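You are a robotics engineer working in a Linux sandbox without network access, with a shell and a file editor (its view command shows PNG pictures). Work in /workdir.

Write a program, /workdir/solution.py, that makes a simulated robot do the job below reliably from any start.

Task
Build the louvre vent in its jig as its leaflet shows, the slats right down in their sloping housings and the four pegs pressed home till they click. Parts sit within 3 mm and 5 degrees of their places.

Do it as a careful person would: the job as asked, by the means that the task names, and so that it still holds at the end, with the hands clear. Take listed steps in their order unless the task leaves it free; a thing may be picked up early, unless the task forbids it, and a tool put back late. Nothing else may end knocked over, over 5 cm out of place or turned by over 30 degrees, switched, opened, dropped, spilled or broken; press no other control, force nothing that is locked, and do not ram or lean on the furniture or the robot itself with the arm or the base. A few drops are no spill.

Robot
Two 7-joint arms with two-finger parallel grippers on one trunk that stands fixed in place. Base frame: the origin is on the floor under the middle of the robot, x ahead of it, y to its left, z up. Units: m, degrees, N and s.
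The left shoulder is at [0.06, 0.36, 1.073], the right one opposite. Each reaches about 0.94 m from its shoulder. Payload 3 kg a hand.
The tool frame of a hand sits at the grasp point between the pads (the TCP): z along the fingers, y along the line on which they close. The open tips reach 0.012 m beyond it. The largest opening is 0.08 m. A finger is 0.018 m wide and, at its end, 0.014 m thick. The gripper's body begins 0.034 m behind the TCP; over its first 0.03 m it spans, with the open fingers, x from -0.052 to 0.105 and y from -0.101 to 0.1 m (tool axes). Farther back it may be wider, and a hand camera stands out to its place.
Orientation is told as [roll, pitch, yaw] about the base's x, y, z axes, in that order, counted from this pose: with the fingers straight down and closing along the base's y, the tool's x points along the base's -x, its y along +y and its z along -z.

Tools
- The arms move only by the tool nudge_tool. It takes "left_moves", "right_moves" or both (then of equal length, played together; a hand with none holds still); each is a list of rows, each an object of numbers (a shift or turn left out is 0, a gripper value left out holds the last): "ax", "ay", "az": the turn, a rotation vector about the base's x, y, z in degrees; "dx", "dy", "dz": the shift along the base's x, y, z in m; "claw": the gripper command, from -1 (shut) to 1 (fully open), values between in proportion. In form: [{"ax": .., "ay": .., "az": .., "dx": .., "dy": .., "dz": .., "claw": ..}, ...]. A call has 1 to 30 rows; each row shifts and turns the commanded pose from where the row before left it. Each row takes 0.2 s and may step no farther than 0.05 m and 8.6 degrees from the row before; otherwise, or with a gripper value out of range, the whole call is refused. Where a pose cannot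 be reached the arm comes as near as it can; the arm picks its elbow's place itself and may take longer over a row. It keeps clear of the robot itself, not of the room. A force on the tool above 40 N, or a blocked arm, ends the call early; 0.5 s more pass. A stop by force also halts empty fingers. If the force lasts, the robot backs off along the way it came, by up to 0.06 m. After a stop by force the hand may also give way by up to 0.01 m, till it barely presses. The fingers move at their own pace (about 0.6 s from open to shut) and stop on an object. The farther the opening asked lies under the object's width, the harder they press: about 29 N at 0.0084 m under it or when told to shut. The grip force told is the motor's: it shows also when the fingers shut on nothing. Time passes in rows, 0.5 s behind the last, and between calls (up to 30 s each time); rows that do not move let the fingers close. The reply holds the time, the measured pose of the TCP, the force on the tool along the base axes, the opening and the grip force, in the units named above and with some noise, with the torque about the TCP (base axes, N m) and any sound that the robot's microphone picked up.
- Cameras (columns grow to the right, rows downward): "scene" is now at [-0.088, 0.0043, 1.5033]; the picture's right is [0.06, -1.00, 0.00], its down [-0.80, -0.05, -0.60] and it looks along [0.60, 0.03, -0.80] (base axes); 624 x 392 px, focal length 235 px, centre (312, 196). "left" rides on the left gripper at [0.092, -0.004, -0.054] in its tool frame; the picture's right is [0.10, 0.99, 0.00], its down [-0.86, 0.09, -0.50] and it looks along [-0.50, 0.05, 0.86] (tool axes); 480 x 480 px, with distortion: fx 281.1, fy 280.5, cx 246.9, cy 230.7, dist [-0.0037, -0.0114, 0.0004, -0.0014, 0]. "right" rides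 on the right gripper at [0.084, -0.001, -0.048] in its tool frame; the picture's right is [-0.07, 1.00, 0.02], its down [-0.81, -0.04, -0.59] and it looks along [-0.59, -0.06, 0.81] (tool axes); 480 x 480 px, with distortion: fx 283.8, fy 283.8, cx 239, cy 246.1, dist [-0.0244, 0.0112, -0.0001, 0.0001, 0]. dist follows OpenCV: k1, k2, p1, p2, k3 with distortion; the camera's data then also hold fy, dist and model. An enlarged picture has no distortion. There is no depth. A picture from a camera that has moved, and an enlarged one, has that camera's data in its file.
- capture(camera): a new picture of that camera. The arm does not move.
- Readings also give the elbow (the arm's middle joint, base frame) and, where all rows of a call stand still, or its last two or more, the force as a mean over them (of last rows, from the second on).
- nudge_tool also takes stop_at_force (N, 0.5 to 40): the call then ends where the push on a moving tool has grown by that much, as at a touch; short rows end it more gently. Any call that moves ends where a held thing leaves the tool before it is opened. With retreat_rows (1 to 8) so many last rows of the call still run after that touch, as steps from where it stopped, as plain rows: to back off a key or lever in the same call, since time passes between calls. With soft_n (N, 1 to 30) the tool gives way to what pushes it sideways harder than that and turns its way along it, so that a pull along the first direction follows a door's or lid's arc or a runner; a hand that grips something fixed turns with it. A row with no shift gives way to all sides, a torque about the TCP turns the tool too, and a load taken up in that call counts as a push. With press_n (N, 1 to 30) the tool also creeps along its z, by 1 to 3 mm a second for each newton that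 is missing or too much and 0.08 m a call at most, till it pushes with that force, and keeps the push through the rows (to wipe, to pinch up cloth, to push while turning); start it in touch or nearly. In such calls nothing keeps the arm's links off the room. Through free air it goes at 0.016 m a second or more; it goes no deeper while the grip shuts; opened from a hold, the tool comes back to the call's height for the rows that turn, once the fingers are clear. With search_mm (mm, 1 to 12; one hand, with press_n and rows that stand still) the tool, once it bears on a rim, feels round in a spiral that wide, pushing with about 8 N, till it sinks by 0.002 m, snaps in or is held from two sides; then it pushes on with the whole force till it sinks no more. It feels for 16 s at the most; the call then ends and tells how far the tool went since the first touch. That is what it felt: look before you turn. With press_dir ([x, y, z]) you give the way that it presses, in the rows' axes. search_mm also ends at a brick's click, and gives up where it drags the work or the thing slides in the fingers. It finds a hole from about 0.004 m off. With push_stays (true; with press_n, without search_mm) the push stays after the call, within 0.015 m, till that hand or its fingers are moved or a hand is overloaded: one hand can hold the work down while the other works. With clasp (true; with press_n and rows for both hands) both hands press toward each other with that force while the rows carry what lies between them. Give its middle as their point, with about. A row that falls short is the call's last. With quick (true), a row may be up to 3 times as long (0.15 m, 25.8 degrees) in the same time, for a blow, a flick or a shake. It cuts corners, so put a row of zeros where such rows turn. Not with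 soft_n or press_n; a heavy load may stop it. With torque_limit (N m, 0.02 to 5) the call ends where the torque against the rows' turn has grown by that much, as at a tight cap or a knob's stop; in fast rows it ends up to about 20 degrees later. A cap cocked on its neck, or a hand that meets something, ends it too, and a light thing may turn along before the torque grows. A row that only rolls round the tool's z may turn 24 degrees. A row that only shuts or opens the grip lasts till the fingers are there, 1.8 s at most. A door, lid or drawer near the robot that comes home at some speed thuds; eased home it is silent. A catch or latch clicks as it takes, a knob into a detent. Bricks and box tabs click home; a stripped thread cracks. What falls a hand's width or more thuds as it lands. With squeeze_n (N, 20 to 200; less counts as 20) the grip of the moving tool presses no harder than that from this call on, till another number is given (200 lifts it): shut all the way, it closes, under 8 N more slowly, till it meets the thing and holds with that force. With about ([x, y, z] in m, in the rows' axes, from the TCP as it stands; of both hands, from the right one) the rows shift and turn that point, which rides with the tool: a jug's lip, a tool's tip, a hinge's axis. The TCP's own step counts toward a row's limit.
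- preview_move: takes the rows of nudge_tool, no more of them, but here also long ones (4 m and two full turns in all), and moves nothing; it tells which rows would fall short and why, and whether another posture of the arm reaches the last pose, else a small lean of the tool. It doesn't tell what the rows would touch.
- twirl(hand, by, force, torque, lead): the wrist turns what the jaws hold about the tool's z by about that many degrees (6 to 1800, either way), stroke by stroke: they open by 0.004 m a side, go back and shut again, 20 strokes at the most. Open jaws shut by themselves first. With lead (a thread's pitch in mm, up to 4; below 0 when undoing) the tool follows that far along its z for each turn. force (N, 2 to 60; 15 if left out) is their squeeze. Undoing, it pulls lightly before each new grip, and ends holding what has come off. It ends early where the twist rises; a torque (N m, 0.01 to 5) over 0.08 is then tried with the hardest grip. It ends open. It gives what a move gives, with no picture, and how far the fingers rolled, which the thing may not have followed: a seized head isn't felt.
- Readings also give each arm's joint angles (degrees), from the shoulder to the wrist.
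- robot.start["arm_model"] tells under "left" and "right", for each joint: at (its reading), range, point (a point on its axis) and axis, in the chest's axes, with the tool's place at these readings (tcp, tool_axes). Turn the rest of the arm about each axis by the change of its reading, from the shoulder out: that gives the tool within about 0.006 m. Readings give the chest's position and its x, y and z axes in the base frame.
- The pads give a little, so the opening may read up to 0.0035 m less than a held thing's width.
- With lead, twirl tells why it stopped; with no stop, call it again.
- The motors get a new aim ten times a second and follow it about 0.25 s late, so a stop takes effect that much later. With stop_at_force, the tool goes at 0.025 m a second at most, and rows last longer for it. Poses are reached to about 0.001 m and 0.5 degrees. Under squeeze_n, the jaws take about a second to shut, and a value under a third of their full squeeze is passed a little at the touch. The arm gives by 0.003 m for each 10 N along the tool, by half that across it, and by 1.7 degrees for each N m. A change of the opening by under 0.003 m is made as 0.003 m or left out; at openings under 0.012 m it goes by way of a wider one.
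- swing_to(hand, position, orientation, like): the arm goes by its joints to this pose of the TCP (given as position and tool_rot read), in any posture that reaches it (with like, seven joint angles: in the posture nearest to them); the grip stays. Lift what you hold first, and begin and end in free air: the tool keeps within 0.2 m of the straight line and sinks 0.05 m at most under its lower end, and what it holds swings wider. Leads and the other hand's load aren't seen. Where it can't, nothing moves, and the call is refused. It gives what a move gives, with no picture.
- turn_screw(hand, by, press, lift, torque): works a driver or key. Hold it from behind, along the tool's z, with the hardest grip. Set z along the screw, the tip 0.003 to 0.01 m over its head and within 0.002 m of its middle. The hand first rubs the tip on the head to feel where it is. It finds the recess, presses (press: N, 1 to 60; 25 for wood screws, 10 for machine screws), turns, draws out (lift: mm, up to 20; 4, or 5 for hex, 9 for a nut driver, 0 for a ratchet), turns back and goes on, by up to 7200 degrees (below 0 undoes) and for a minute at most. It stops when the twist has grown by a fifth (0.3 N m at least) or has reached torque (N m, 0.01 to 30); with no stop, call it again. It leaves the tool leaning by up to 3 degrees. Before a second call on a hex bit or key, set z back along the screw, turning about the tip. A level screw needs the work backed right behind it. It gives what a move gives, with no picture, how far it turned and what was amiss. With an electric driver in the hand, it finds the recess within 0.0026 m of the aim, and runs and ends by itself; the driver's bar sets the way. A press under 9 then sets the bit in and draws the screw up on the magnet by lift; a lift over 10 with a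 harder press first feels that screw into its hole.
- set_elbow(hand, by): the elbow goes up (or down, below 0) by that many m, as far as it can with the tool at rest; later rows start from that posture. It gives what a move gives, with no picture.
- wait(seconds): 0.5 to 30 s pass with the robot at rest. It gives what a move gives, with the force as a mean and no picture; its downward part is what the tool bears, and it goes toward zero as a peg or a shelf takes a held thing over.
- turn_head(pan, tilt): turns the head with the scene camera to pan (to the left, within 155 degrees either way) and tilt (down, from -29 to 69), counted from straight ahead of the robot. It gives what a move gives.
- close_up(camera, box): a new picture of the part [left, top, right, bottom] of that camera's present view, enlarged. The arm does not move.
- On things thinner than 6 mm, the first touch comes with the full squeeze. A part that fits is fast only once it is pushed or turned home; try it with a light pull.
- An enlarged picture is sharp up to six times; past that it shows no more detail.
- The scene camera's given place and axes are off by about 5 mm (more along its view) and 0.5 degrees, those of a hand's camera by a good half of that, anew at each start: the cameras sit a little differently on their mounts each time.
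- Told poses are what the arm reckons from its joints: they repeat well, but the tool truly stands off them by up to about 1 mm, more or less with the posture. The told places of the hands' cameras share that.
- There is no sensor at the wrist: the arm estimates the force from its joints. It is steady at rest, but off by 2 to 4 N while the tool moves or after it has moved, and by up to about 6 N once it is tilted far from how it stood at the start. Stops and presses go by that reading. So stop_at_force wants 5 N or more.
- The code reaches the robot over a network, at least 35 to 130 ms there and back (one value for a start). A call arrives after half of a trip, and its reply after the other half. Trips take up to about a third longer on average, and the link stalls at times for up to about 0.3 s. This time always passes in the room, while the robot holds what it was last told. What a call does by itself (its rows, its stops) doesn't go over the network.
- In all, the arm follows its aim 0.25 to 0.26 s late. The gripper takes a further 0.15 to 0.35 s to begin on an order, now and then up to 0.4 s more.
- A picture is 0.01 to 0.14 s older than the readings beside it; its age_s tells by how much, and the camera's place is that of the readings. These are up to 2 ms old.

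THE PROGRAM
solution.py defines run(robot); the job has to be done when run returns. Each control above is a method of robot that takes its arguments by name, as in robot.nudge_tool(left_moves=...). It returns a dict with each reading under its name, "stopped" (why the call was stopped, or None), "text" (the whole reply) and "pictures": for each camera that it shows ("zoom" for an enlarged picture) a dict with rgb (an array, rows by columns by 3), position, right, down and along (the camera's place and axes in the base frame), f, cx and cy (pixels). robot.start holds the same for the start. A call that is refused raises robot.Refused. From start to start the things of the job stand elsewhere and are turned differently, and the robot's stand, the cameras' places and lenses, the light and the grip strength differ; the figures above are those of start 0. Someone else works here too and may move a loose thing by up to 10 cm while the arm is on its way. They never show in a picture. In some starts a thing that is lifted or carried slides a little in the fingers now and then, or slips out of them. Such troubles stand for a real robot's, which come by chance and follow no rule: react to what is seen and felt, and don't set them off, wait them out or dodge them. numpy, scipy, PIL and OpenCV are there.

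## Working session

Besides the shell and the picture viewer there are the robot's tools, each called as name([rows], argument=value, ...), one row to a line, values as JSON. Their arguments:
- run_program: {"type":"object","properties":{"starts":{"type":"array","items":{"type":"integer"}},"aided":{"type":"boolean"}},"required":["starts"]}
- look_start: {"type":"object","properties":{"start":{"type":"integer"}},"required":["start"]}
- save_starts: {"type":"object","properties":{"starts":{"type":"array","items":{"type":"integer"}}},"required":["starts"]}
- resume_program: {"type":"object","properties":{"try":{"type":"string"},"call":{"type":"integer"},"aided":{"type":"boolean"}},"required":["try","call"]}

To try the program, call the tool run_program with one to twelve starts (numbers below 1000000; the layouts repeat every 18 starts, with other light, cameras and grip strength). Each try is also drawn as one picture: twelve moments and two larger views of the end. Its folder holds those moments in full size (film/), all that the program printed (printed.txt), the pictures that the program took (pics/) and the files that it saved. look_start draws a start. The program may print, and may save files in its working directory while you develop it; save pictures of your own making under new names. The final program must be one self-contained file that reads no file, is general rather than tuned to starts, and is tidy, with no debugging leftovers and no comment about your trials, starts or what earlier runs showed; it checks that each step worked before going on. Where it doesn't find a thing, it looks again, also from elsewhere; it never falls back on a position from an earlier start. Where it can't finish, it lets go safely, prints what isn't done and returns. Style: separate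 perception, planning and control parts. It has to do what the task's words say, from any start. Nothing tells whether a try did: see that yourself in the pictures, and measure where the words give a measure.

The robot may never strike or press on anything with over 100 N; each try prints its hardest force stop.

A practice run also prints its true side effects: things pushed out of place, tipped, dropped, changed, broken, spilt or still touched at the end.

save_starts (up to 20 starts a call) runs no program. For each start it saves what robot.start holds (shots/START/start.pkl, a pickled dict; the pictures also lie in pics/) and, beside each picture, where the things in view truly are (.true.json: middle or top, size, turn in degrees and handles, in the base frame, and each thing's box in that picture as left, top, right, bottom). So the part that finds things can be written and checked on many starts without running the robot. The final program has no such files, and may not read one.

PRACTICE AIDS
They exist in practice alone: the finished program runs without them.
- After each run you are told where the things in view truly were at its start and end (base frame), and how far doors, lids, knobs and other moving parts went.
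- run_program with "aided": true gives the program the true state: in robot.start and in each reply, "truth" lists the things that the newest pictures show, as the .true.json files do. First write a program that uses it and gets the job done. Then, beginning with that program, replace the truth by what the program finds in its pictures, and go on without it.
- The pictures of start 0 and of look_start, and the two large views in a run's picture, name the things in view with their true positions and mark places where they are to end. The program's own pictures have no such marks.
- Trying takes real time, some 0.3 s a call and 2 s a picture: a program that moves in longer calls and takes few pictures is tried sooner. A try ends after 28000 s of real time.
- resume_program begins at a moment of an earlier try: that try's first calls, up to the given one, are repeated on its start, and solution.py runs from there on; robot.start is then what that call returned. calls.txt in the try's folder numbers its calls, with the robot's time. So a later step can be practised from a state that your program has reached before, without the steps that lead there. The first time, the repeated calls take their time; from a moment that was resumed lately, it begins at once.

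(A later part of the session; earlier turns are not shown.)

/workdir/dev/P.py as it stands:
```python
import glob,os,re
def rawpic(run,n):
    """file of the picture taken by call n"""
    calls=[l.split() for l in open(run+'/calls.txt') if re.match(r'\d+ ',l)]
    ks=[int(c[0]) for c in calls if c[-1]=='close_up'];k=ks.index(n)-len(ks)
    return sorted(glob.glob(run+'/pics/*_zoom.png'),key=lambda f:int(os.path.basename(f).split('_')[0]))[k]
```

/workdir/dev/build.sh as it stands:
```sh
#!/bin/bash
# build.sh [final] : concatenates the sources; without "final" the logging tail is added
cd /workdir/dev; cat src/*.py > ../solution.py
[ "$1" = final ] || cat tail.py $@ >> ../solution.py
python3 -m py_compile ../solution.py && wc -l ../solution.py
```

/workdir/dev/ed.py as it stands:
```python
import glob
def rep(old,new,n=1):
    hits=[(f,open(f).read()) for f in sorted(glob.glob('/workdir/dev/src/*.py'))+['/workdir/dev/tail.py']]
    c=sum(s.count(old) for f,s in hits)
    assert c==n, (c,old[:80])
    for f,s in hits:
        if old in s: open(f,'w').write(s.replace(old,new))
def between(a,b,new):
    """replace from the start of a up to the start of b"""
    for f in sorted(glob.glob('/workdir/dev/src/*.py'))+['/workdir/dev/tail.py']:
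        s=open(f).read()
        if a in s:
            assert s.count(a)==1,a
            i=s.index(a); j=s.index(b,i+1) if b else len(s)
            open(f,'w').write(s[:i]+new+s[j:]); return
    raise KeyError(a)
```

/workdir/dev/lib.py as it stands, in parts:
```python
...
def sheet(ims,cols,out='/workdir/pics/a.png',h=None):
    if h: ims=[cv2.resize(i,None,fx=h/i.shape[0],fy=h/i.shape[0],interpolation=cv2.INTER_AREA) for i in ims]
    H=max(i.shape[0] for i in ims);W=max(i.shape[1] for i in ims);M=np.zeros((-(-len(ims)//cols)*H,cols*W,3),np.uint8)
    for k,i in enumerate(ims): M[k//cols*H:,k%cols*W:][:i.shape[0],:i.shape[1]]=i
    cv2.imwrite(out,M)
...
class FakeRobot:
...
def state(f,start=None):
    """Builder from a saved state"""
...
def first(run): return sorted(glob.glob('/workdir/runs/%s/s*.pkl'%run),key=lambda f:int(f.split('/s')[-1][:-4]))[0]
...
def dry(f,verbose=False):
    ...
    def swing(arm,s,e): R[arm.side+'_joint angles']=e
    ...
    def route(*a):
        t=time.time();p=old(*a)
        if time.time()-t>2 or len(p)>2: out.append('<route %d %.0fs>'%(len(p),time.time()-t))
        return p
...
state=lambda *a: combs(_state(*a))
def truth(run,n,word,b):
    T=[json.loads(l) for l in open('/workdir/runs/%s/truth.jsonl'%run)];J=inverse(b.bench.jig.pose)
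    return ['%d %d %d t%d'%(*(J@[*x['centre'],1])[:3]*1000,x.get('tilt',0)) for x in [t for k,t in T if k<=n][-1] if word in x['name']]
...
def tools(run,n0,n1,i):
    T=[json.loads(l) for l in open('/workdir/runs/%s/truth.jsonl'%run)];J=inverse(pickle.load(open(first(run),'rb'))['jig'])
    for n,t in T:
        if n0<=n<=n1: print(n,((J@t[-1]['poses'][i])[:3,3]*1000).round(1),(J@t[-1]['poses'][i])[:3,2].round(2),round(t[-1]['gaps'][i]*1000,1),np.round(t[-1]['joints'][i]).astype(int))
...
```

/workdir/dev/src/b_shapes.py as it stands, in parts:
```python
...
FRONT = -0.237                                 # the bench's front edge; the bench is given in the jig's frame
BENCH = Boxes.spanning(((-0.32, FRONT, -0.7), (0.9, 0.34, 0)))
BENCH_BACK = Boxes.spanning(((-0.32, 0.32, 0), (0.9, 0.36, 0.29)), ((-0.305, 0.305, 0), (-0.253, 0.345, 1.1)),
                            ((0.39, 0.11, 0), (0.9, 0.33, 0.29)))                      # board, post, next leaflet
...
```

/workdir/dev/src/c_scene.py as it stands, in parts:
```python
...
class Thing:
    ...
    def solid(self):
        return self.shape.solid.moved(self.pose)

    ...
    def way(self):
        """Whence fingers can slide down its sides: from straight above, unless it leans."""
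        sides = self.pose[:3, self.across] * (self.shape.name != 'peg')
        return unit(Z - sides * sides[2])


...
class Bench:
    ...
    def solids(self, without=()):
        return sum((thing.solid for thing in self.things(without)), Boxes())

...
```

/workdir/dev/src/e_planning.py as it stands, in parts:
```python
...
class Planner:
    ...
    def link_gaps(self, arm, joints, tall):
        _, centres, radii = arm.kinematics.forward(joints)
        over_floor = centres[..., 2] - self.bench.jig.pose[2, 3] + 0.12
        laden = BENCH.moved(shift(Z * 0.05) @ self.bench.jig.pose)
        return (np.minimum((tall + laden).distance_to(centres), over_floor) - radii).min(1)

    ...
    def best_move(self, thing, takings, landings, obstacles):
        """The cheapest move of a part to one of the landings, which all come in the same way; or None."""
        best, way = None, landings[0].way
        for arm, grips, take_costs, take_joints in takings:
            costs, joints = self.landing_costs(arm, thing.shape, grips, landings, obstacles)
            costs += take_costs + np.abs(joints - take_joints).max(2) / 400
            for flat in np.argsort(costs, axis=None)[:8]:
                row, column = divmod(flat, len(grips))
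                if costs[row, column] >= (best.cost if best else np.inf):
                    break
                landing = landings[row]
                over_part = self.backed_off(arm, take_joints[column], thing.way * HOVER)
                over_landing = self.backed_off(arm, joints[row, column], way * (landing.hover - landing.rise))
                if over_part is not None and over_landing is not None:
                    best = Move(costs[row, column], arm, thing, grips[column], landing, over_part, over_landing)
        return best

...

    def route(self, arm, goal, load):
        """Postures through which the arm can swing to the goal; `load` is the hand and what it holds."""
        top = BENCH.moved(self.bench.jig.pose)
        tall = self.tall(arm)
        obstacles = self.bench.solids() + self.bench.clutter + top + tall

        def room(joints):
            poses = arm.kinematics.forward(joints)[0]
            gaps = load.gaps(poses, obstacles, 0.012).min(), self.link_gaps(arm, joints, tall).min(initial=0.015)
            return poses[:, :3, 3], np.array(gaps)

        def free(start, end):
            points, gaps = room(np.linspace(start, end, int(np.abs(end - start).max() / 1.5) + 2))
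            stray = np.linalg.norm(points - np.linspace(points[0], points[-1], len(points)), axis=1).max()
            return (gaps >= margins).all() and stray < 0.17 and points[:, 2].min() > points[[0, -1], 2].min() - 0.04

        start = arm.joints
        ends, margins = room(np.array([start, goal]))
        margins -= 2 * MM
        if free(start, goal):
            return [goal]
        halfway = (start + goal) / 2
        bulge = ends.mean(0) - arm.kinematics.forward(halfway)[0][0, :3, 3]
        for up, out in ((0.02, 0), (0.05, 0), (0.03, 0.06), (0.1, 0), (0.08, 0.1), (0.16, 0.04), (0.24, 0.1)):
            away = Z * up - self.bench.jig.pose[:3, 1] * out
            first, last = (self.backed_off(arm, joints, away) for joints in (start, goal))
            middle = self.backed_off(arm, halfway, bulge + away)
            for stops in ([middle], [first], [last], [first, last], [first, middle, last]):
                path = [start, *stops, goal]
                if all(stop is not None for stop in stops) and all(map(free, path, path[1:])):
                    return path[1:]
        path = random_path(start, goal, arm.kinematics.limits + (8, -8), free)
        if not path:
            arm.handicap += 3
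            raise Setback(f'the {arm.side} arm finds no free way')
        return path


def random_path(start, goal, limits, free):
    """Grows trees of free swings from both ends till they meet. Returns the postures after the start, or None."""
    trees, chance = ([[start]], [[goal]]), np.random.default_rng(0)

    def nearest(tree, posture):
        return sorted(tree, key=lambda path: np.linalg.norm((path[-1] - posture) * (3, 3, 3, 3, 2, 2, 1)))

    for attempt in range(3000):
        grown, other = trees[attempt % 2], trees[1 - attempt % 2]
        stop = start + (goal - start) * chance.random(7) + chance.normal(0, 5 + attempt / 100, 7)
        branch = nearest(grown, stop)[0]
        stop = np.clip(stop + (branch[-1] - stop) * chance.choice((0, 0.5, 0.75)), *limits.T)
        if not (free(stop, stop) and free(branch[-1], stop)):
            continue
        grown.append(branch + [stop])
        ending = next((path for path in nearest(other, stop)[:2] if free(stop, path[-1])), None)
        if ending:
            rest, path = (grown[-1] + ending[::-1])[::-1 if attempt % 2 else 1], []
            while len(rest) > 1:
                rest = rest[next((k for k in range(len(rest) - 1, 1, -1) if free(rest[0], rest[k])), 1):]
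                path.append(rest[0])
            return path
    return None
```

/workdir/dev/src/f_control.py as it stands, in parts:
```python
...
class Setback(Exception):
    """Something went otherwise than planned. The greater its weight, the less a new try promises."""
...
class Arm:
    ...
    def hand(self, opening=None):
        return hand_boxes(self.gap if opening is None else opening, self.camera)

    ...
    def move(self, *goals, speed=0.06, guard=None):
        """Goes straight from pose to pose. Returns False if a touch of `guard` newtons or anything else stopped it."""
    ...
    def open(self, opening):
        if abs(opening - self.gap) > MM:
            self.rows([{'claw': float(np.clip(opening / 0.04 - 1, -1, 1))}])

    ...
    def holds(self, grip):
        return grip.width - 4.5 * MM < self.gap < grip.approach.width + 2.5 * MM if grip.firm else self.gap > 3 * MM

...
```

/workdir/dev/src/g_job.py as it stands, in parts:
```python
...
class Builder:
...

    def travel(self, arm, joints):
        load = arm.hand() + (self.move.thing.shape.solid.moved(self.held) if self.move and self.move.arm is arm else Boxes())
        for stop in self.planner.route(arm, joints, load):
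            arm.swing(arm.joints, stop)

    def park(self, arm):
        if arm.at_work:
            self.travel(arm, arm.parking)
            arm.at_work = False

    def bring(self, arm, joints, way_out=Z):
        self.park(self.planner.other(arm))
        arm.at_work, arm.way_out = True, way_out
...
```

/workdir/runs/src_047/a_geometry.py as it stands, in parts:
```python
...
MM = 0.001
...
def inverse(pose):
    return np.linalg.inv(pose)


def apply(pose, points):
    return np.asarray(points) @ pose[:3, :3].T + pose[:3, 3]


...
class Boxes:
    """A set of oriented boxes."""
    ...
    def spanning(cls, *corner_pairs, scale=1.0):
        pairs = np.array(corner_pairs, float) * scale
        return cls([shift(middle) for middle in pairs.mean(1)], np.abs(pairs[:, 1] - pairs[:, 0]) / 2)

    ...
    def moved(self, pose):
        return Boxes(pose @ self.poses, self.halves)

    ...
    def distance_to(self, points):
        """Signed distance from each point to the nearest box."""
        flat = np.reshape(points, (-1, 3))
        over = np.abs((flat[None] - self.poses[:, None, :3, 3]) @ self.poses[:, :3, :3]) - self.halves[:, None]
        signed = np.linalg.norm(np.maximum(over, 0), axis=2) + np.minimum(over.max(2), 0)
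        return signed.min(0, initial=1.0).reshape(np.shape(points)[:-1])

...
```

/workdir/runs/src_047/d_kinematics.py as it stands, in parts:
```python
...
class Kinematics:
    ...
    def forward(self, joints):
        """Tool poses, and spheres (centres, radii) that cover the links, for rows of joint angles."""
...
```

```bash
cd /workdir; dev/R <<'E'
for L in (5,6,12,14,15,16,17):
    run='044_start%d'%L;b=state(first(run));J=inverse(b.bench.jig.pose);T=[json.loads(l) for l in open('/workdir/runs/%s/truth.jsonl'%run)];o=[];hi=[]
    calls={int(l.split()[0]):l.split()[3] for l in open('/workdir/runs/%s/calls.txt'%run)}
    for (n0,t0),(n1,t1) in zip(T,T[1:]):
        for i,a in enumerate(b.arms):
            j0,j1=(np.array(t[-1]['joints'][i]) for t in (t0,t1));P=np.array(t0[-1]['poses'][i])
            if calls[n1]!='swing_to' or np.abs(j1-j0).max()<3: continue
            x=min(t0[:-1],key=lambda x:np.linalg.norm(x['centre']-P[:3,3]))
            if np.linalg.norm(x['centre']-P[:3,3])>.06 or apply(J,x['centre'])[2]<.06 or t0[-1]['gaps'][i]>.055 or t0[-1]['gaps'][i]<.003: continue
            p=apply(J,a.kinematics.forward(np.linspace(j0,j1,20))[0][:,:3,3]);m=np.minimum(p[:,1]-FRONT,p[:,0]+.32)
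            hi.append(p[:,2].max())
            if m.min()<min(m[0],m[-1],.06)-.01 or m.min()<0: o.append('#%d %s %d (%d,%d)'%(n1,x['name'].split()[-1],m.min()*1000,m[0]*1000,m[-1]*1000))
    print(L,o,np.sort(hi)[-4:])
E
grep -h -B1 "SETBACK.*\(left the fingers\|come up freely\|stopped on its way\)" runs/0[234]*/log.txt | grep SETBACK | sed 's/^#[0-9]* SETBACK //' | cut -c1-110 | sort | uniq -c
```

```text
5 ['#271 slat 0 (178,0)', '#272 slat -72 (0,129)', '#522 peg 1 (45,102)', '#531 peg 42 (76,60)', '#559 peg 0 (48,104)', '#568 peg -16 (79,47)'] [0.699 0.768 0.97  0.97 ]
6 [] [0.127 0.128 0.128 0.144]
12 ['#613 peg 20 (47,105)', '#622 peg 8 (80,46)'] [0.127 0.127 0.149 0.149]
14 ['#420 peg -266 (320,-266)'] [0.127 0.128 0.135 0.529]
15 [] [0.127 0.127 0.13  0.13 ]
16 ['#439 peg 2 (39,48)'] [0.128 0.129 0.129 0.136]
17 ['#690 peg 40 (52,141)'] [0.145 0.145 0.158 0.158]
      3 the left arm was stopped on its way: stopped (left hand): the arm was blocked (forearm on something outside); 
      5 the left arm was stopped on its way: stopped (left hand): the arm was blocked; the commanded pose is now the m
      2 the left arm was stopped on its way: stopped (left hand): the held thing left the tool; the commanded pose is 
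      1 the left stile did not come up freely
      2 the peg did not come up freely
      2 the rail did not come up freely
      1 the right arm was stopped on its way: stopped (right hand): the held thing left the tool; the commanded pose i
      1 the right stile did not come up freely
      5 the slat did not come up freely
```

```bash
cd /workdir; dev/R <<'E'
tools('044_start5',266,274,0);tools('044_start14',418,421,0)
E
grep -E "#(25[0-9]|26[0-9]) PLAN" runs/044_start5/log.txt; sed -n '/#395 PLAN/,/#44. /p' runs/044_start14/log.txt | cut -c1-150 | head -8
```

```text
266 [248.2  94.8  43.6] [-0.01  0.   -1.  ] 22.4 [-135  -81  117   68   70   70 -190]
267 [248.3  94.7  43.7] [-0.01  0.   -1.  ] 7.3 [-135  -81  117   68   70   70 -190]
268 [248.2  94.5 113.5] [-0.01  0.   -1.  ] 7.3 [-133  -75  114   71   67   74 -190]
269 [  -8.8 -130.2  698.9] [ 0.63 -0.02 -0.78] 7.3 [ -72  -43   72   74   31   78 -172]
270 [-20.  -58.6 709.8] [ 0.22 -0.42 -0.88] 7.3 [ -26   -6   47   78   20   83 -173]
271 [-320.6 -227.1  970.5] [-0.24 -0.96 -0.17] 7.3 [  31   -6   22   64   54   58 -189]
272 [  33.6 -107.2  103.5] [-0.    0.64 -0.77] 7.3 [  38   53    2   73  -28   86 -123]
273 [  33.6 -107.4  103.7] [ 0.    0.64 -0.77] 7.3 [  38   53    2   73  -28   86 -123]
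274 [  33.6 -107.4  103.7] [ 0.    0.64 -0.77] 7.3 [  38   53    2   73  -28   86 -123]
418 [-87.4 263.2 529.9] [-0.  0. -1.] 79.9 [-18 -18  13 113   4  85  -6]
419 [-87.3 263.2 529.8] [-0.  0. -1.] 79.9 [-18 -18  13 113   4  85  -6]
420 [-87.3 263.1 529.8] [-0.  0. -1.] 79.9 [-18 -18  13 113   4  85  -6]
421 [ -9.  175.8 346.6] [-0.   -0.12 -0.99] 79.9 [ 16  -1 -10 122   8  59  45]
#257 PLAN 0s left slat [0.21, 0.09] -> slat 1 cost 6.86 grip [33.0, 0.0, 20.0] w8 s0 tilts [0, 40] rise 23
#395 PLAN 12s right peg [0.16, -0.17] -> back right peg cost 4.14 grip [-7.0, 0.0, 23.0] w14 s0 tilts [15, 69] rise 24
 #404 take 0.87 [-0.1, 0.8, -0.4, -0.6, 0.1, 0.1] gap 13.0
 #408 sight [] [75] drift [0.6, 0.5, 1.4] at [-0.2, 0.7, 35.3, -0.0, 0.1, 0.0] F [1.0, 0.0, -2.0]
 #412 sight [] [64] drift [0.3, 0.5, 1.3] at [-0.3, 0.2, 15.5, -0.1, 0.0, 0.1] F [2.0, 1.0, -1.0]
 #416 sight [] [63] drift [0.4, 0.8, 1.1] at [-0.1, -0.4, 0.9, -0.1, -0.1, 0.1] F [0.0, 2.0, -3.0]
   #421 swing off [23.0, -1.0, -17.0, 122.0, 8.0, 59.0, 45.0] [16.0, -1.0, -10.0, 122.0, 8.0, 59.0, 45.0]
 #424 inspect back right peg [75, 85] out 22.84 [0.1, -0.0, 22.8, -2.0, 0.3, 0.0]
  pressed 2.86 [-1.0, 1.8, 11.9] 0
```

```bash
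cd /workdir/dev && python3 - <<'E'
from ed import *
rep('''    def route(self, arm, goal, load):
        """Postures through which the arm can swing to the goal; `load` is the hand and what it holds."""
        top = BENCH.moved(self.bench.jig.pose)
        tall = self.tall(arm)
        obstacles = self.bench.solids() + self.bench.clutter + top + tall

        def room(joints):
            poses = arm.kinematics.forward(joints)[0]
            gaps = load.gaps(poses, obstacles, 0.012).min(), self.link_gaps(arm, joints, tall).min(initial=0.015)
            return poses[:, :3, 3], np.array(gaps)
''','''    def route(self, arm, goal, load, over_bench=False):
        """Postures through which the arm can swing to the goal, or None; `load` is the hand and what it holds."""
        jig, tall = self.bench.jig.pose, self.tall(arm)
        obstacles = self.bench.solids() + self.bench.clutter + BENCH.moved(jig) + tall

        def room(joints):
            poses = arm.kinematics.forward(joints)[0]
            gaps = load.gaps(poses, obstacles, 0.012).min(), self.link_gaps(arm, joints, tall).min(initial=0.015)
            outside = CARRYING_SPACE.moved(jig).distance_to(poses[:, :3, 3]).max() * over_bench
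            return poses[:, :3, 3], np.array([*gaps, -outside])
''')
rep("        margins -= 2 * MM\n","        margins -= np.array((2, 2, 10)) * MM\n")
rep('''((0.02, 0), (0.05, 0), (0.03, 0.06),''','''((0.01, 0), (0.01, -0.03), (0.05, 0), (0.03, 0.06),''')
rep('''        path = random_path(start, goal, arm.kinematics.limits + (8, -8), free)
        if not path:
            arm.handicap += 3
            raise Setback(f'the {arm.side} arm finds no free way')
        return path
''','''        return random_path(start, goal, arm.kinematics.limits + (8, -8), free, 600 if over_bench else 3000)
''')
rep("def random_path(start, goal, limits, free):","def random_path(start, goal, limits, free, attempts):")
rep("    for attempt in range(3000):","    for attempt in range(attempts):")
between('''    def travel(self, arm, joints):''','''    def park(self, arm):''','''    def travel(self, arm, joints):
        """Swings the arm to a posture; with a part in hand it keeps low and over the bench, if there is such a way."""
        laden = self.move and self.move.arm is arm
        load = arm.hand() + (self.move.thing.shape.solid.moved(self.held) if laden else Boxes())
        stops = laden and self.planner.route(arm, joints, load, True) or self.planner.route(arm, joints, load)
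        if not stops:
            arm.handicap += 3
            raise Setback(f'the {arm.side} arm finds no free way')
        for stop in stops:
            arm.swing(arm.joints, stop)

''')
rep('''BENCH_BACK = ''','''CARRYING_SPACE = Boxes.spanning(((-0.27, FRONT + 0.05, 0), (0.4, 0.15, 0.25)))
BENCH_BACK = ''')
rep('''            costs += take_costs + np.abs(joints - take_joints).max(2) / 400
''','''            swings = np.abs(joints - take_joints)
            costs += take_costs + swings.max(2) / 400 + (swings[..., :3].max(2) / 130) ** 4
''')
E
sed -i "s/if time.time()-t>2 or len(p)>2: out.append('<route %d %.0fs>'%(len(p),time.time()-t))/if time.time()-t>2 or not p or len(p)>2: out.append('<%s%d %.0fs>'%('B'*(len(a)>3),len(p or []),time.time()-t))/" lib.py
timeout 570 ./D 5 12 16 0 6 10 11 15 8 14
```

```text
12 37s park 0.38 Lst1 Lst3 Lsl1 Lsl1 Lsl2 <B4 0s> Lsl>7 Lsl2 Lra4 Lra1 Lpe4 Lpe>8 Lpe/-8 Rpe2 Lpe>4 Lpe1 | left 1
5 59s park 0.38 Rst1 Rst1 Lsl1 <3 2s> Lsl1 <4 0s> Lsl6 Lsl>5 Lsl2 Lra4 Lra1 Rpe4 <3 1s> <B4 0s> Rpe>8 Lpe3 <3 2s> Lpe>9 Lpe/-5 Rpe2 <2 2s> Rpe>6 Rpe1 <B4 0s> | left 0
16 22s park 0.38 Lst1 Lst1 Lsl0 Lsl1 <4 0s> Lsl1 Lra>0 Lsl1 Lra5 Lra1 Lpe3 Lpe>4 Rpe2 Lpe>7 Lpe2 Lpe>8 Lpe1 <B4 0s> | left 0
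0 22s park 0.38 Rst1 Rst0 Lsl1 Lsl2 <4 0s> Lsl1 <B4 0s> Lsl>3 Lsl1 Lra5 Lra>7 Lra1 Rpe4 Rpe>4 Rpe3 <B4 0s> Rpe>4 Rpe2 Rpe>4 Lpe2 <3 1s> | left 0
6 40s park 0.38 Lst0 Rst1 <B3 0s> Lsl1 Lsl3 Lsl1 Lsl>6 <4 0s> Lsl3 Lra4 Lra1 Rpe3 Rpe3 Rpe>7 Rpe/-3 <B4 0s> Rpe2 Rpe>4 Rpe2 | left 0
10 19s park 0.33 Rst0 Rst2 Rsl1 <B4 0s> Rsl2 <B4 0s> Rsl2 <B3 1s> Rsl5 Rra2 Rra6 Rpe2 Rpe5 Rpe>3 Rpe2 <B4 0s> Rpe>4 Rpe2 | left 0
15 28s park 0.38 Rst1 Rst1 Lsl1 <3 1s> Lsl1 Lsl1 Lsl>8 Lsl5 Lra6 Lra1 Lpe>4 Lpe2 Rpe>5 <3 1s> Lpe3 <3 1s> Rpe>6 <3 1s> Rpe2 Rpe>7 Rpe2 | left 0
11 47s park 0.33 Lst1 Lst0 Lsl1 Lsl1 Lsl3 <B4 0s> Lsl6 Lra1 Lra1 Rpe5 Rpe7 Rpe>7 Rpe/-0 Rpe2 Lpe6 | left 0
8 26s park 0.38 Rst0 Rst1 <B4 0s> Rsl1 Rra>0 Rsl2 Rsl1 <B4 0s> Rsl>9 Lsl4 Lra2 Lra1 Rpe2 Rpe>4 Rpe3 <B4 0s> Rpe>4 Rpe2 <B4 0s> Rpe>5 Rpe2 <B4 0s> | left 0
14 43s park 0.38 Rst1 Lst1 Lsl1 Lsl4 <4 0s> Lsl1 Lsl>6 <4 0s> Lsl1 <B4 0s> Lra3 Lra2 Lpe>5 Lpe3 Rpe/-1 Rpe>5 Rpe2 <B4 0s> Rpe>6 Rpe2 | left 1
```

```bash
cd /workdir/dev && ./build.sh
```

```text
2568 ../solution.py
```

run_program(starts=[121,115,119,112,109,108,120,110], aided=true)

```text
start 121: the program ran to its end; ended at 932 s after 588 calls; force stops 0; side effects: none; picture: runs/051_start121/film.png
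truly, at the start (base frame, m): left stile middle [0.394, 0.278, 0.736], turned -11.0 degrees; lapped rail middle [0.462, 0.01, 0.736], turned -29.0 degrees; right stile middle [0.46, 0.165, 0.736], turned -32.0 degrees; lapped rail middle [0.644, -0.031, 0.736], turned -9.0 degrees; cedar slat middle [0.827, 0.1, 0.74], turned -7.0 degrees; cedar slat middle [0.827, 0.131, 0.74], turned -7.0 degrees; cedar slat middle [0.837, 0.19, 0.74], turned -7.0 degrees; cedar slat middle [0.846, 0.218, 0.74], turned -6.0 degrees; oak peg middle [0.645, 0.006, 0.721], turned -11.0 degrees; oak peg middle [0.703, 0.01, 0.721], turned -96.0 degrees; oak peg middle [0.847, -0.033, 0.721], turned 14.0 degrees; oak peg middle [0.8, -0.001, 0.721], turned 14.0 degrees; louvre vent leaflet middle [0.643, 0.381, 0.841], turned -7.0 degrees
truly, at the end (base frame, m): left stile middle [0.546, 0.172, 0.749], turned -7.0 degrees; lapped rail middle [0.629, 0.257, 0.749], turned -7.0 degrees; right stile middle [0.69, 0.155, 0.749], turned -6.0 degrees; lapped rail middle [0.607, 0.07, 0.749], turned 174.0 degrees; cedar slat middle [0.62, 0.18, 0.752], turned -7.0 degrees; cedar slat middle [0.625, 0.215, 0.752], turned -7.0 degrees; cedar slat middle [0.617, 0.146, 0.752], turned -7.0 degrees; cedar slat middle [0.612, 0.111, 0.752], turned -7.0 degrees; oak peg middle [0.68, 0.062, 0.758], turned 32.0 degrees; oak peg middle [0.556, 0.265, 0.758], turned -146.0 degrees; oak peg middle [0.535, 0.078, 0.758], turned -17.0 degrees
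The louvre vent is built.

start 115: the program ran to its end; ended at 1779 s after 915 calls; force stops 0; side effects: none; picture: runs/051_start115/film.png
truly, at the start (base frame, m): left stile middle [0.453, 0.11, 0.735], turned 168.0 degrees; lapped rail middle [0.363, -0.067, 0.735], turned -32.0 degrees; right stile middle [0.341, 0.161, 0.735], turned 177.0 degrees; lapped rail middle [0.662, -0.082, 0.735], turned 178.0 degrees; cedar slat middle [0.816, 0.061, 0.739], turned -2.0 degrees; cedar slat middle [0.818, 0.123, 0.739], turned -4.0 degrees; cedar slat middle [0.819, 0.149, 0.739], turned -2.0 degrees; cedar slat middle [0.821, 0.193, 0.739], turned -2.0 degrees; oak peg middle [0.682, -0.037, 0.721], turned -107.0 degrees; oak peg middle [0.742, -0.032, 0.721], turned 89.0 degrees; oak peg middle [0.812, -0.075, 0.721], turned -91.0 degrees; oak peg middle [0.867, 0.017, 0.721], turned -54.0 degrees; louvre vent leaflet middle [0.61, 0.323, 0.85], turned -2.0 degrees; manifold leaflet middle [0.618, 0.546, 0.85], turned 178.0 degrees; brass thumbturn middle [0.94, 0.157, 0.736], turned -9.0 degrees
truly, at the end (base frame, m): left stile middle [0.532, 0.107, 0.747], turned -2.0 degrees; lapped rail middle [0.606, 0.196, 0.747], turned -2.0 degrees; right stile middle [0.673, 0.102, 0.748], turned -2.0 degrees; lapped rail middle [0.599, 0.013, 0.747], turned 178.0 degrees; cedar slat middle [0.604, 0.155, 0.75], turned -2.0 degrees; cedar slat middle [0.602, 0.088, 0.75], turned -2.0 degrees; cedar slat middle [0.604, 0.121, 0.75], turned -2.0 degrees; cedar slat middle [0.601, 0.054, 0.75], turned -2.0 degrees; oak peg middle [0.67, 0.011, 0.757], turned -52.0 degrees; oak peg middle [0.535, 0.198, 0.757], turned -121.0 degrees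; oak peg middle [0.677, 0.193, 0.757], turned -80.0 degrees; oak peg middle [0.867, 0.017, 0.721], turned -54.0 degrees
Setback: the fingers met something on their way to the rail.
Setback: the rail did not come up freely.
Setback: there is no way to bring a part to the front left peg.
Setback: there is no way to bring a part to the front left peg.
Setback: the peg is not where it was seen.
Setback: the peg is not where it was seen.
Setback: there is no way to bring a part to the front left peg.
Setback: the peg is not where it was seen.
Setback: there is no way to bring a part to the front left peg.
Setback: the peg is not where it was seen.
Stopped: the front left peg could not be fitted.
Not done: front left peg.

start 119: the program ran to its end; ended at 1068 s after 655 calls; force stops 0; side effects: none; picture: runs/051_start119/film.png
truly, at the start (base frame, m): left stile middle [0.426, 0.06, 0.73], turned 37.0 degrees; lapped rail middle [0.431, -0.082, 0.73], turned -6.0 degrees; right stile middle [0.324, 0.007, 0.73], turned 2.0 degrees; lapped rail middle [0.61, -0.052, 0.73], turned 16.0 degrees; cedar slat middle [0.808, 0.06, 0.733], turned -2.0 degrees; cedar slat middle [0.81, 0.101, 0.733], turned -2.0 degrees; cedar slat middle [0.811, 0.141, 0.733], turned -2.0 degrees; cedar slat middle [0.813, 0.182, 0.733], turned -2.0 degrees; oak peg middle [0.733, -0.07, 0.717], turned -162.0 degrees; oak peg middle [0.788, -0.081, 0.717], turned -178.0 degrees; oak peg middle [0.862, -0.107, 0.717], turned -102.0 degrees; oak peg middle [0.86, 0.031, 0.717], turned 89.0 degrees; louvre vent leaflet middle [0.565, 0.324, 0.838], turned -3.0 degrees; manifold leaflet middle [0.608, 0.542, 0.838], turned 175.0 degrees; brass bathroom bolt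 middle [0.94, -0.043, 0.734], turned -2.0 degrees
truly, at the end (base frame, m): left stile middle [0.53, 0.101, 0.742], turned -2.0 degrees; lapped rail middle [0.598, 0.183, 0.741], turned -2.0 degrees; right stile middle [0.66, 0.097, 0.742], turned -2.0 degrees; lapped rail middle [0.592, 0.015, 0.741], turned 178.0 degrees; cedar slat middle [0.594, 0.083, 0.744], turned -2.0 degrees; cedar slat middle [0.594, 0.052, 0.744], turned 178.0 degrees; cedar slat middle [0.595, 0.115, 0.744], turned -2.0 degrees; cedar slat middle [0.596, 0.146, 0.744], turned -2.0 degrees; oak peg middle [0.663, 0.181, 0.75], turned -81.0 degrees; oak peg middle [0.533, 0.186, 0.75], turned -140.0 degrees; oak peg middle [0.657, 0.013, 0.75], turned -73.0 degrees; oak peg middle [0.527, 0.017, 0.75], turned -59.0 degrees
Setback: the rail did not come up freely.
Setback: the back left peg still stands 8.3 mm proud.
The louvre vent is built.

start 112: the program ran to its end; ended at 1008 s after 574 calls; force stops 0; side effects: none; picture: runs/051_start112/film.png
truly, at the start (base frame, m): left stile middle [0.378, 0.127, 0.738], turned -9.0 degrees; lapped rail middle [0.448, -0.069, 0.738], turned 174.0 degrees; right stile middle [0.279, 0.167, 0.738], turned -166.0 degrees; lapped rail middle [0.446, 0.05, 0.738], turned 90.0 degrees; cedar slat middle [0.784, 0.06, 0.737], turned -1.0 degrees; cedar slat middle [0.782, 0.122, 0.742], turned -2.0 degrees; cedar slat middle [0.783, 0.164, 0.742], turned -2.0 degrees; cedar slat middle [0.781, 0.191, 0.742], turned -1.0 degrees; oak peg middle [0.615, -0.068, 0.724], turned -38.0 degrees; oak peg middle [0.721, 0.01, 0.745], turned 127.0 degrees; oak peg middle [0.696, -0.081, 0.724], turned -56.0 degrees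; oak peg middle [0.816, -0.024, 0.724], turned -141.0 degrees; louvre vent leaflet middle [0.572, 0.338, 0.853], turned -2.0 degrees; manifold leaflet middle [0.579, 0.56, 0.853], turned 178.0 degrees
truly, at the end (base frame, m): left stile middle [0.499, 0.121, 0.75], turned -2.0 degrees; lapped rail middle [0.569, 0.206, 0.75], turned 178.0 degrees; right stile middle [0.634, 0.117, 0.75], turned -1.0 degrees; lapped rail middle [0.565, 0.032, 0.75], turned 178.0 degrees; cedar slat middle [0.567, 0.135, 0.753], turned -2.0 degrees; cedar slat middle [0.568, 0.167, 0.753], turned -2.0 degrees; cedar slat middle [0.566, 0.103, 0.753], turned -2.0 degrees; cedar slat middle [0.566, 0.07, 0.753], turned -2.0 degrees; oak peg middle [0.501, 0.208, 0.759], turned -162.0 degrees; oak peg middle [0.497, 0.034, 0.759], turned 157.0 degrees; oak peg middle [0.636, 0.204, 0.759], turned -82.0 degrees; oak peg middle [0.632, 0.03, 0.759], turned -174.0 degrees
The louvre vent is built.

start 109: the program ran to its end; ended at 2222 s after 1136 calls; force stops 2, the hardest at 58 N; side effects: none; picture: runs/051_start109/film.png
truly, at the start (base frame, m): left stile middle [0.62, -0.002, 0.736], turned -99.0 degrees; lapped rail middle [0.444, -0.05, 0.736], turned -18.0 degrees; right stile middle [0.298, 0.12, 0.736], turned 7.0 degrees; lapped rail middle [0.364, 0.121, 0.736], turned -84.0 degrees; cedar slat middle [0.787, 0.155, 0.74], turned 9.0 degrees; cedar slat middle [0.781, 0.199, 0.74], turned 9.0 degrees; cedar slat middle [0.774, 0.243, 0.74], turned 9.0 degrees; cedar slat middle [0.767, 0.287, 0.74], turned 9.0 degrees; oak peg middle [0.703, 0.034, 0.722], turned -23.0 degrees; oak peg middle [0.711, 0.104, 0.722], turned -70.0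 degrees; oak peg middle [0.847, 0.063, 0.722], turned 31.0 degrees; oak peg middle [0.873, 0.132, 0.722], turned 125.0 degrees; louvre vent leaflet middle [0.536, 0.376, 0.85], turned 9.0 degrees; manifold leaflet middle [0.503, 0.596, 0.85], turned -171.0 degrees; brass bathroom bolt middle [0.935, 0.084, 0.739], turned 9.0 degrees
truly, at the end (base frame, m): left stile middle [0.499, 0.148, 0.749], turned 8.0 degrees; lapped rail middle [0.556, 0.251, 0.749], turned 8.0 degrees; right stile middle [0.64, 0.17, 0.749], turned 8.0 degrees; lapped rail middle [0.582, 0.069, 0.749], turned -171.0 degrees; cedar slat middle [0.562, 0.21, 0.752], turned 9.0 degrees; cedar slat middle [0.566, 0.176, 0.752], turned 9.0 degrees; cedar slat middle [0.572, 0.142, 0.752], turned 9.0 degrees; cedar slat middle [0.577, 0.109, 0.752], turned -171.0 degrees; oak peg middle [0.626, 0.261, 0.758], turned 34.0 degrees; oak peg middle [0.485, 0.24, 0.758], turned -170.0 degrees; oak peg middle [0.821, 0.069, 0.722], turned 111.0 degrees; oak peg middle [0.653, 0.079, 0.758], turned 3.0 degrees; louvre vent leaflet middle [0.533, 0.379, 0.85], turned 10.0 degrees
Setback: the slat did not come up freely.
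Setback: the fingers did not get the slat.
Setback: the slat is not where it was seen.
Setback: the fingers did not get the slat.
Setback: the hand did not come away from the back left peg.
Setback: the left arm was stopped on its way: stopped (left hand): the held thing left the tool; the commanded pose is now the measured one.
Setback: the left arm was stopped on its way: stopped (left hand): the arm was blocked; the commanded pose is now the measured one.
Setback: the left arm was stopped on its way: stopped (left hand): the arm was blocked (forearm on something outside); the commanded pose is now the measured one.
Setback: the left arm was stopped on its way: stopped (left hand): the arm was blocked; the commanded pose is now the measured one.
Setback: the left arm was stopped on its way: stopped (left hand): the arm was blocked (forearm on something outside); the commanded pose is now the measured one.
Setback: there is no way to bring a part to the front left peg.
Setback: the peg is not where it was seen.
Setback: there is no way to bring a part to the front left peg.
Setback: the peg is not where it was seen.
Setback: the peg is not where it was seen.
Setback: there is no way to bring a part to the front left peg.
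Stopped: the front left peg could not be fitted.
Not done: front left peg.

start 108: the program ran to its end; ended at 988 s after 631 calls; force stops 0; side effects: none; picture: runs/051_start108/film.png
truly, at the start (base frame, m): left stile middle [0.363, 0.069, 0.738], turned -18.0 degrees; lapped rail middle [0.387, -0.118, 0.738], turned -5.0 degrees; right stile middle [0.282, 0.158, 0.738], turned -4.0 degrees; lapped rail middle [0.784, 0.027, 0.738], turned -179.0 degrees; cedar slat middle [0.781, 0.088, 0.742], turned 7.0 degrees; cedar slat middle [0.78, 0.127, 0.742], turned 4.0 degrees; cedar slat middle [0.776, 0.155, 0.742], turned 4.0 degrees; cedar slat middle [0.773, 0.198, 0.742], turned 4.0 degrees; oak peg middle [0.562, -0.076, 0.724], turned -112.0 degrees; oak peg middle [0.744, -0.072, 0.724], turned -97.0 degrees; oak peg middle [0.818, -0.034, 0.724], turned 103.0 degrees; oak peg middle [0.843, -0.099, 0.724], turned -110.0 degrees; louvre vent leaflet middle [0.551, 0.309, 0.854], turned 4.0 degrees; manifold leaflet middle [0.537, 0.531, 0.854], turned -176.0 degrees
truly, at the end (base frame, m): left stile middle [0.496, 0.086, 0.75], turned 3.0 degrees; lapped rail middle [0.559, 0.18, 0.75], turned 4.0 degrees; right stile middle [0.634, 0.095, 0.75], turned 4.0 degrees; lapped rail middle [0.57, 0.001, 0.75], turned -176.0 degrees; cedar slat middle [0.562, 0.14, 0.753], turned 4.0 degrees; cedar slat middle [0.563, 0.107, 0.753], turned 4.0 degrees; cedar slat middle [0.566, 0.074, 0.753], turned 4.0 degrees; cedar slat middle [0.568, 0.041, 0.753], turned 4.0 degrees; oak peg middle [0.501, -0.003, 0.759], turned -38.0 degrees; oak peg middle [0.49, 0.175, 0.759], turned -120.0 degrees; oak peg middle [0.628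, 0.184, 0.759], turned -75.0 degrees; oak peg middle [0.639, 0.006, 0.759], turned -44.0 degrees; louvre vent leaflet middle [0.551, 0.309, 0.854], turned 4.0 degrees
Setback: the right stile is not where it was seen.
The louvre vent is built.

start 120: the program ran to its end; ended at 496 s after 309 calls; force stops 1, the hardest at 40 N; side effects: none; picture: runs/051_start120/film.png
truly, at the start (base frame, m): left stile middle [0.494, 0.265, 0.739], turned -176.0 degrees; lapped rail middle [0.363, 0.169, 0.739], turned -79.0 degrees; right stile middle [0.417, 0.238, 0.739], turned 16.0 degrees; lapped rail middle [0.6, 0.1, 0.739], turned 22.0 degrees; cedar slat middle [0.825, 0.225, 0.738], turned 0.0 degrees; cedar slat middle [0.821, 0.291, 0.743], turned 4.0 degrees; cedar slat middle [0.825, 0.336, 0.743], turned 3.0 degrees; cedar slat middle [0.823, 0.38, 0.743], turned 3.0 degrees; oak peg middle [0.882, 0.087, 0.724], turned -34.0 degrees; oak peg middle [0.736, 0.098, 0.724], turned 150.0 degrees; oak peg middle [0.862, 0.15, 0.724], turned -81.0 degrees; oak peg middle [0.896, 0.183, 0.746], turned 3.0 degrees; louvre vent leaflet middle [0.613, 0.493, 0.854], turned 4.0 degrees; manifold leaflet middle [0.589, 0.713, 0.854], turned -177.0 degrees
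truly, at the end (base frame, m): left stile middle [0.542, 0.268, 0.752], turned 3.0 degrees; lapped rail middle [0.363, 0.169, 0.739], turned -79.0 degrees; right stile middle [0.686, 0.276, 0.752], turned 3.0 degrees; lapped rail middle [0.6, 0.1, 0.739], turned 22.0 degrees; cedar slat middle [0.825, 0.225, 0.738], turned 0.0 degrees; cedar slat middle [0.612, 0.323, 0.754], turned 3.0 degrees; cedar slat middle [0.825, 0.336, 0.743], turned 3.0 degrees; cedar slat middle [0.823, 0.38, 0.743], turned 3.0 degrees; oak peg middle [0.882, 0.087, 0.724], turned -34.0 degrees; oak peg middle [0.736, 0.098, 0.724], turned 150.0 degrees; oak peg middle [0.862, 0.15, 0.724], turned -81.0 degrees; oak peg middle [0.896, 0.183, 0.746], turned 3.0 degrees
Setback: the left stile did not come up freely.
Setback: the slat 4 still stands 10.8 mm proud.
Setback: the slat 4 still stands 11.2 mm proud.
Setback: the slat 4 still stands 11.0 mm proud.
Setback: the slat 4 still stands 11.5 mm proud.
Setback: the slat 4 still stands 11.2 mm proud.
Setback: the slat 4 still stands 11.3 mm proud.
Setback: the slat 4 still stands 11.4 mm proud.
Setback: the slat 4 still stands 11.1 mm proud.
Setback: the slat 4 still stands 13.0 mm proud.
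Stopped: the slat 4 could not be fitted.
Not done: slat 4, slat 3, slat 2, slat 1, back rail, front rail, back right peg, back left peg, front right peg, front left peg.

start 110: the program ran to its end; ended at 975 s after 631 calls; force stops 1, the hardest at 40 N; side effects: none; picture: runs/051_start110/film.png
truly, at the start (base frame, m): left stile middle [0.438, 0.181, 0.739], turned -175.0 degrees; lapped rail middle [0.398, 0.015, 0.739], turned -176.0 degrees; right stile middle [0.602, 0.052, 0.739], turned -86.0 degrees; lapped rail middle [0.354, 0.155, 0.739], turned -87.0 degrees; cedar slat middle [0.788, 0.177, 0.738], turned 3.0 degrees; cedar slat middle [0.776, 0.25, 0.743], turned 8.0 degrees; cedar slat middle [0.77, 0.294, 0.743], turned 8.0 degrees; cedar slat middle [0.764, 0.338, 0.743], turned 8.0 degrees; oak peg middle [0.737, 0.019, 0.725], turned -128.0 degrees; oak peg middle [0.749, 0.103, 0.725], turned -123.0 degrees; oak peg middle [0.836, 0.084, 0.725], turned -137.0 degrees; louvre vent leaflet middle [0.534, 0.43, 0.854], turned 8.0 degrees; manifold leaflet middle [0.505, 0.651, 0.854], turned -172.0 degrees
truly, at the end (base frame, m): left stile middle [0.493, 0.204, 0.752], turned 8.0 degrees; lapped rail middle [0.551, 0.305, 0.752], turned -172.0 degrees; right stile middle [0.635, 0.223, 0.752], turned 8.0 degrees; lapped rail middle [0.577, 0.122, 0.752], turned 8.0 degrees; cedar slat middle [0.567, 0.196, 0.755], turned 8.0 degrees; cedar slat middle [0.557, 0.264, 0.755], turned 8.0 degrees; cedar slat middle [0.562, 0.23, 0.755], turned 8.0 degrees; cedar slat middle [0.57, 0.162, 0.755], turned 8.0 degrees; oak peg middle [0.506, 0.113, 0.761], turned -71.0 degrees; oak peg middle [0.48, 0.295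, 0.761], turned -92.0 degrees; louvre vent leaflet middle [0.534, 0.43, 0.854], turned 8.0 degrees
Setback: the back rail still stands 1.6 mm proud.
The louvre vent is built.
```

```bash
cd /workdir; W=170 dev/L 120 | sed -n '/slat 4 cost/,$p' | head -24; W=170 dev/L 120 HARD; dev/T 051_start120 slat 130 310 | cut -c1-500
```

```text
#119 PLAN 2s left slat [0.21 0.01] -> slat 4 cost 0.53 grip [0 0 16] w8 s0 tilts [0 40] rise 3
 #128 take 0.78 [-1.4 1.2 0.2 0 0.2 0.1] gap 7.6
 #132 sight [71 73 77] [72] drift [-0.1 0.5 0.3] at [0.4 -0.9 67 -0.2 0 -0.1] F [2 -1 3]
 #136 level slid [0 0.2 0.7 0 0.1 -0.1] gap 7.6
 #139 sight [70 62] [77] drift [0.1 1.1 0.1] at [0.7 0.5 46.6 -0.1 -0.1 0.2] F [2 -1 2]
 #143 sight [79 79] [81] drift [0.2 1.1 0.1] at [1.3 0.5 28 0.2 0.3 0.1] F [2 -4 2]
 #152 inspect slat 4 [73 70] out 5.08 [1 0.2 4.9 -0.8 -0.1 0.1]
 #161 inspect slat 4 [71 67] out 10.75 [1.1 0.6 9.8 -1.2 0.7 -0.1]
slat 4 felt 0.7 seen 10.8
#161 SETBACK the slat 4 still stands 10.8 mm proud
#167 take_in 0s missing {}
 #170 inspect slat 4 [70 74] out 4.91 [0.9 0.2 4.8 -0.7 0.1 0]
 #178 inspect slat 4 [70 69] out 11.2 [0.9 0.7 10 -1.2 0.8 -0.1]
slat 4 felt 0.5 seen 11.2
#178 SETBACK the slat 4 still stands 11.2 mm proud
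#184 take_in 0s missing {}
 #187 inspect slat 4 [70 78] out 4.58 [0.6 0.2 4.3 -0.5 0.2 0]
 #197 inspect slat 4 [71 66] out 10.96 [1.1 0.7 9.8 -1.3 0.8 -0.1]
slat 4 felt 1.2 seen 11
#197 SETBACK the slat 4 still stands 11 mm proud
#203 take_in 0s missing {}
 #206 inspect slat 4 [72 69] out 10.22 [1.2 0.4 7.5 -0.9 2.1 0]
 #216 inspect slat 4 [68 61] out 11.48 [1.4 0.9 10.8 -1.7 0.5 -0.1]
slat 4 felt 1 seen 11.5
/workdir/runs/051_start120
   #302 HARD stopped in row 6 (left hand): the force on the tool passed its limit at 40 N (the readings are from after the stop); the commanded pose is now the measured o
#130 slat 0 5 90 y0 t40; #133 slat 0 13 84 y0 t41; #134 slat 1 11 80 y0 t40; #135 slat 1 19 71 y0 t40; #136 slat 0 14 76 y0 t40; #137 slat 0 19 76 y0 t40; #140 slat -1 21 77 y2 t40; #141 slat 0 31 61 y0 t40; #142 slat 0 31 62 y0 t40; #144 slat 0 50 39 y0 t40; #147 slat 0 52 36 y0 t40; #155 slat 0 51 36 y0 t40
```

```bash
cd /workdir; dev/R <<'E'
run='051_start120';sheet([V(run,n) for n in (152,161)],2,h=640)
E
```

```text
(no output)
```

View /workdir/pics/a.png

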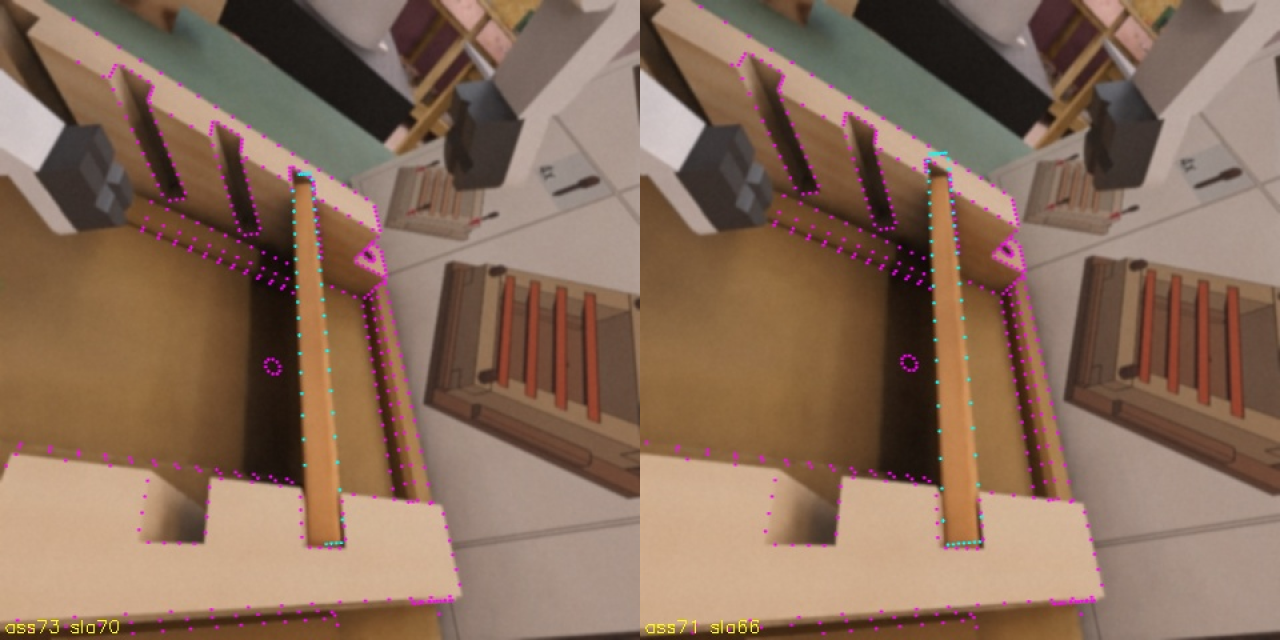

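```bash
cd /workdir; W=130 dev/L 110 | grep -B3 -A4 HARD; W=130 dev/L 109 | grep -B4 -A1 -m2 HARD;  dev/R <<'E'
tools('051_start120',298,304,0)
E
```

```text
 #366 sight [86 93 92] [64] drift [-0.2 -0.2 -0.3] at [0.1 1.1 10.7 -0.4 0.4 0.4] F [-1 0 0]
 #370 sight [92 92] [66] drift [-0.2 -0.1 -0.2] at [-0.4 -0.1 -0.5 0.2 -0.2 -0.1] F [0 -1 -1]
 #377 inspect front rail [70 92] out 1.56 [1.1 -0.1 1.1 0.1 -0.3 0]
   #380 HARD stopped in row 5 (left hand): the force on the tool passed its limit at 40 N (the readings are from after the stop); 
 #385 inspect front rail [67 95] out 1.38 [1.2 0.4 0.9 -0.4 -0.2 -0.1]
front rail felt 0.7 seen 1.4
#390 take_in 0s missing {}
#390 PLAN 6s left peg [0.15 -0.22] -> [-0.14 -0.17] cost 2.86 grip [-5 0 19] w14 s0 tilts [0 0] rise 0
#335 take_in 0s missing {}
#338 take_in 0s missing {}
#338 PLAN 2s left slat [0.23 0.11] -> [0.02 -0.19] cost 6.38 grip [45 13 0] w38 s6 tilts [20 6] rise 0
   #347 nudge_tool row 1 (left hand): F passed its limit at 42 N (the readings []
   #347 HARD stopped in row 1 (left hand): the force on the tool passed its limit at 42 N (the readings are from after the stop); 
 #348 take 0.68 [-1 -1 -1.3 -0.2 0.4 0.6] gap 53.9
--
  pressed 8.63 [-2.5 -0.1 14] 0
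   #667 ['heard: snap']
  pressed -0.57 [-7.1 1.5 32.2] 1
   #668 nudge_tool row 2 (left hand): F passed its limit at 58 N (the readings []
   #668 HARD stopped in row 2 (left hand): the force on the tool passed its limit at 58 N (the readings are from after the stop); 
#668 SETBACK the hand did not come away from the back left peg
298 [-0.1  1.9 94.7] [-0.    0.64 -0.76] 79.7 [  18   35    0  111  -44   60 -127]
299 [-0.1  1.9 94.7] [-0.    0.64 -0.76] 79.7 [  18   35    0  111  -44   60 -127]
300 [-0.1  1.9 94.7] [-0.    0.64 -0.76] 0.0 [  18   35    0  111  -44   60 -127]
301 [-0.8 25.4 68. ] [ 0.01  0.64 -0.77] 0.0 [  17   37   -1  112  -46   56 -126]
302 [-0.9 31.6 60.8] [ 0.01  0.64 -0.77] 3.2 [  16   37   -1  112  -47   55 -126]
303 [ 0.1 31.7 60.4] [ 0.01  0.64 -0.77] 0.0 [  16   38   -1  112  -47   55 -126]
304 [-1.   6.4 91.2] [ 0.01  0.64 -0.77] 0.0 [  18   34    0  112  -45   59 -127]
```

```bash
cd /workdir; dev/R <<'E'
tools('051_start109',664,670,0);tools('051_start110',379,381,0)
b=state(first('051_start109'));print(b.arms[0].kinematics.limits.T)
E
sed -n 664,670p runs/051_start109/calls.txt | tr '\n' ';'; grep -l HARD runs/0[345]*/log.txt | while read f; do echo -n "$(echo $f | cut -d/ -f2): "; grep "HARD.*limit" $f | sed -E 's/ *(#[0-9]+) HARD stopped( in row ([0-9]+))?.*at ([0-9]+) N.*/\1 r\3 \4N/' | tr '\n' ' '; echo; done | grep N
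```

```text
664 [-72.5  92.1 106. ] [ 0.  0. -1.] 0.0 [ 48  14 -28 148  19  21  71]
665 [-69.9  91.2  96.4] [-0.01  0.01 -1.  ] 0.0 [ 46  16 -26 146  21  20  69]
666 [-69.7  90.7  89.5] [-0.01  0.   -1.  ] 0.0 [ 45  18 -25 146  23  19  68]
667 [-69.9  90.5  80.3] [-0.  0. -1.] 0.0 [ 44  19 -23 146  25  18  66]
668 [-68.9  89.8  80.6] [-0.  0. -1.] 9.8 [ 44  19 -23 146  25  18  66]
669 [-69.6  90.4 114.9] [-0.  0. -1.] 0.0 [ 48  13 -29 147  17  22  72]
670 [-110.7  -47.5  162.3] [ 0.03 -0.06 -1.  ] 0.0 [ 40   8  -7 143   5  26  39]
379 [  0.5 -93.2  72.9] [ 0.  0. -1.] 0.0 [  20   31    4  122   -5   27 -144]
380 [  0.  -92.6  66.5] [-0.01  0.   -1.  ] 10.0 [  20   32    4  122   -5   27 -144]
381 [  0.4 -93.   66.4] [-0.  0. -1.] 0.0 [  20   32    4  122   -5   27 -144]
[[-164.  -99. -164.    6. -164.  -33. -209.]
 [ 164.   99.  164.  174.  164.  179.  119.]]
664 1106.9 s nudge_tool;665 1108.9 s nudge_tool;666 1111.1 s nudge_tool;667 1113.3 s nudge_tool;668 1114.2 s nudge_tool;669 1116.3 s nudge_tool;670 1118.3 s swing_to;044_start14: #79 r4 40N 
044_start6: #161 r1 40N 
051_start109: #347 r1 42N #668 r2 58N 
051_start110: #380 r5 40N 
051_start120: #302 r6 40N 
```

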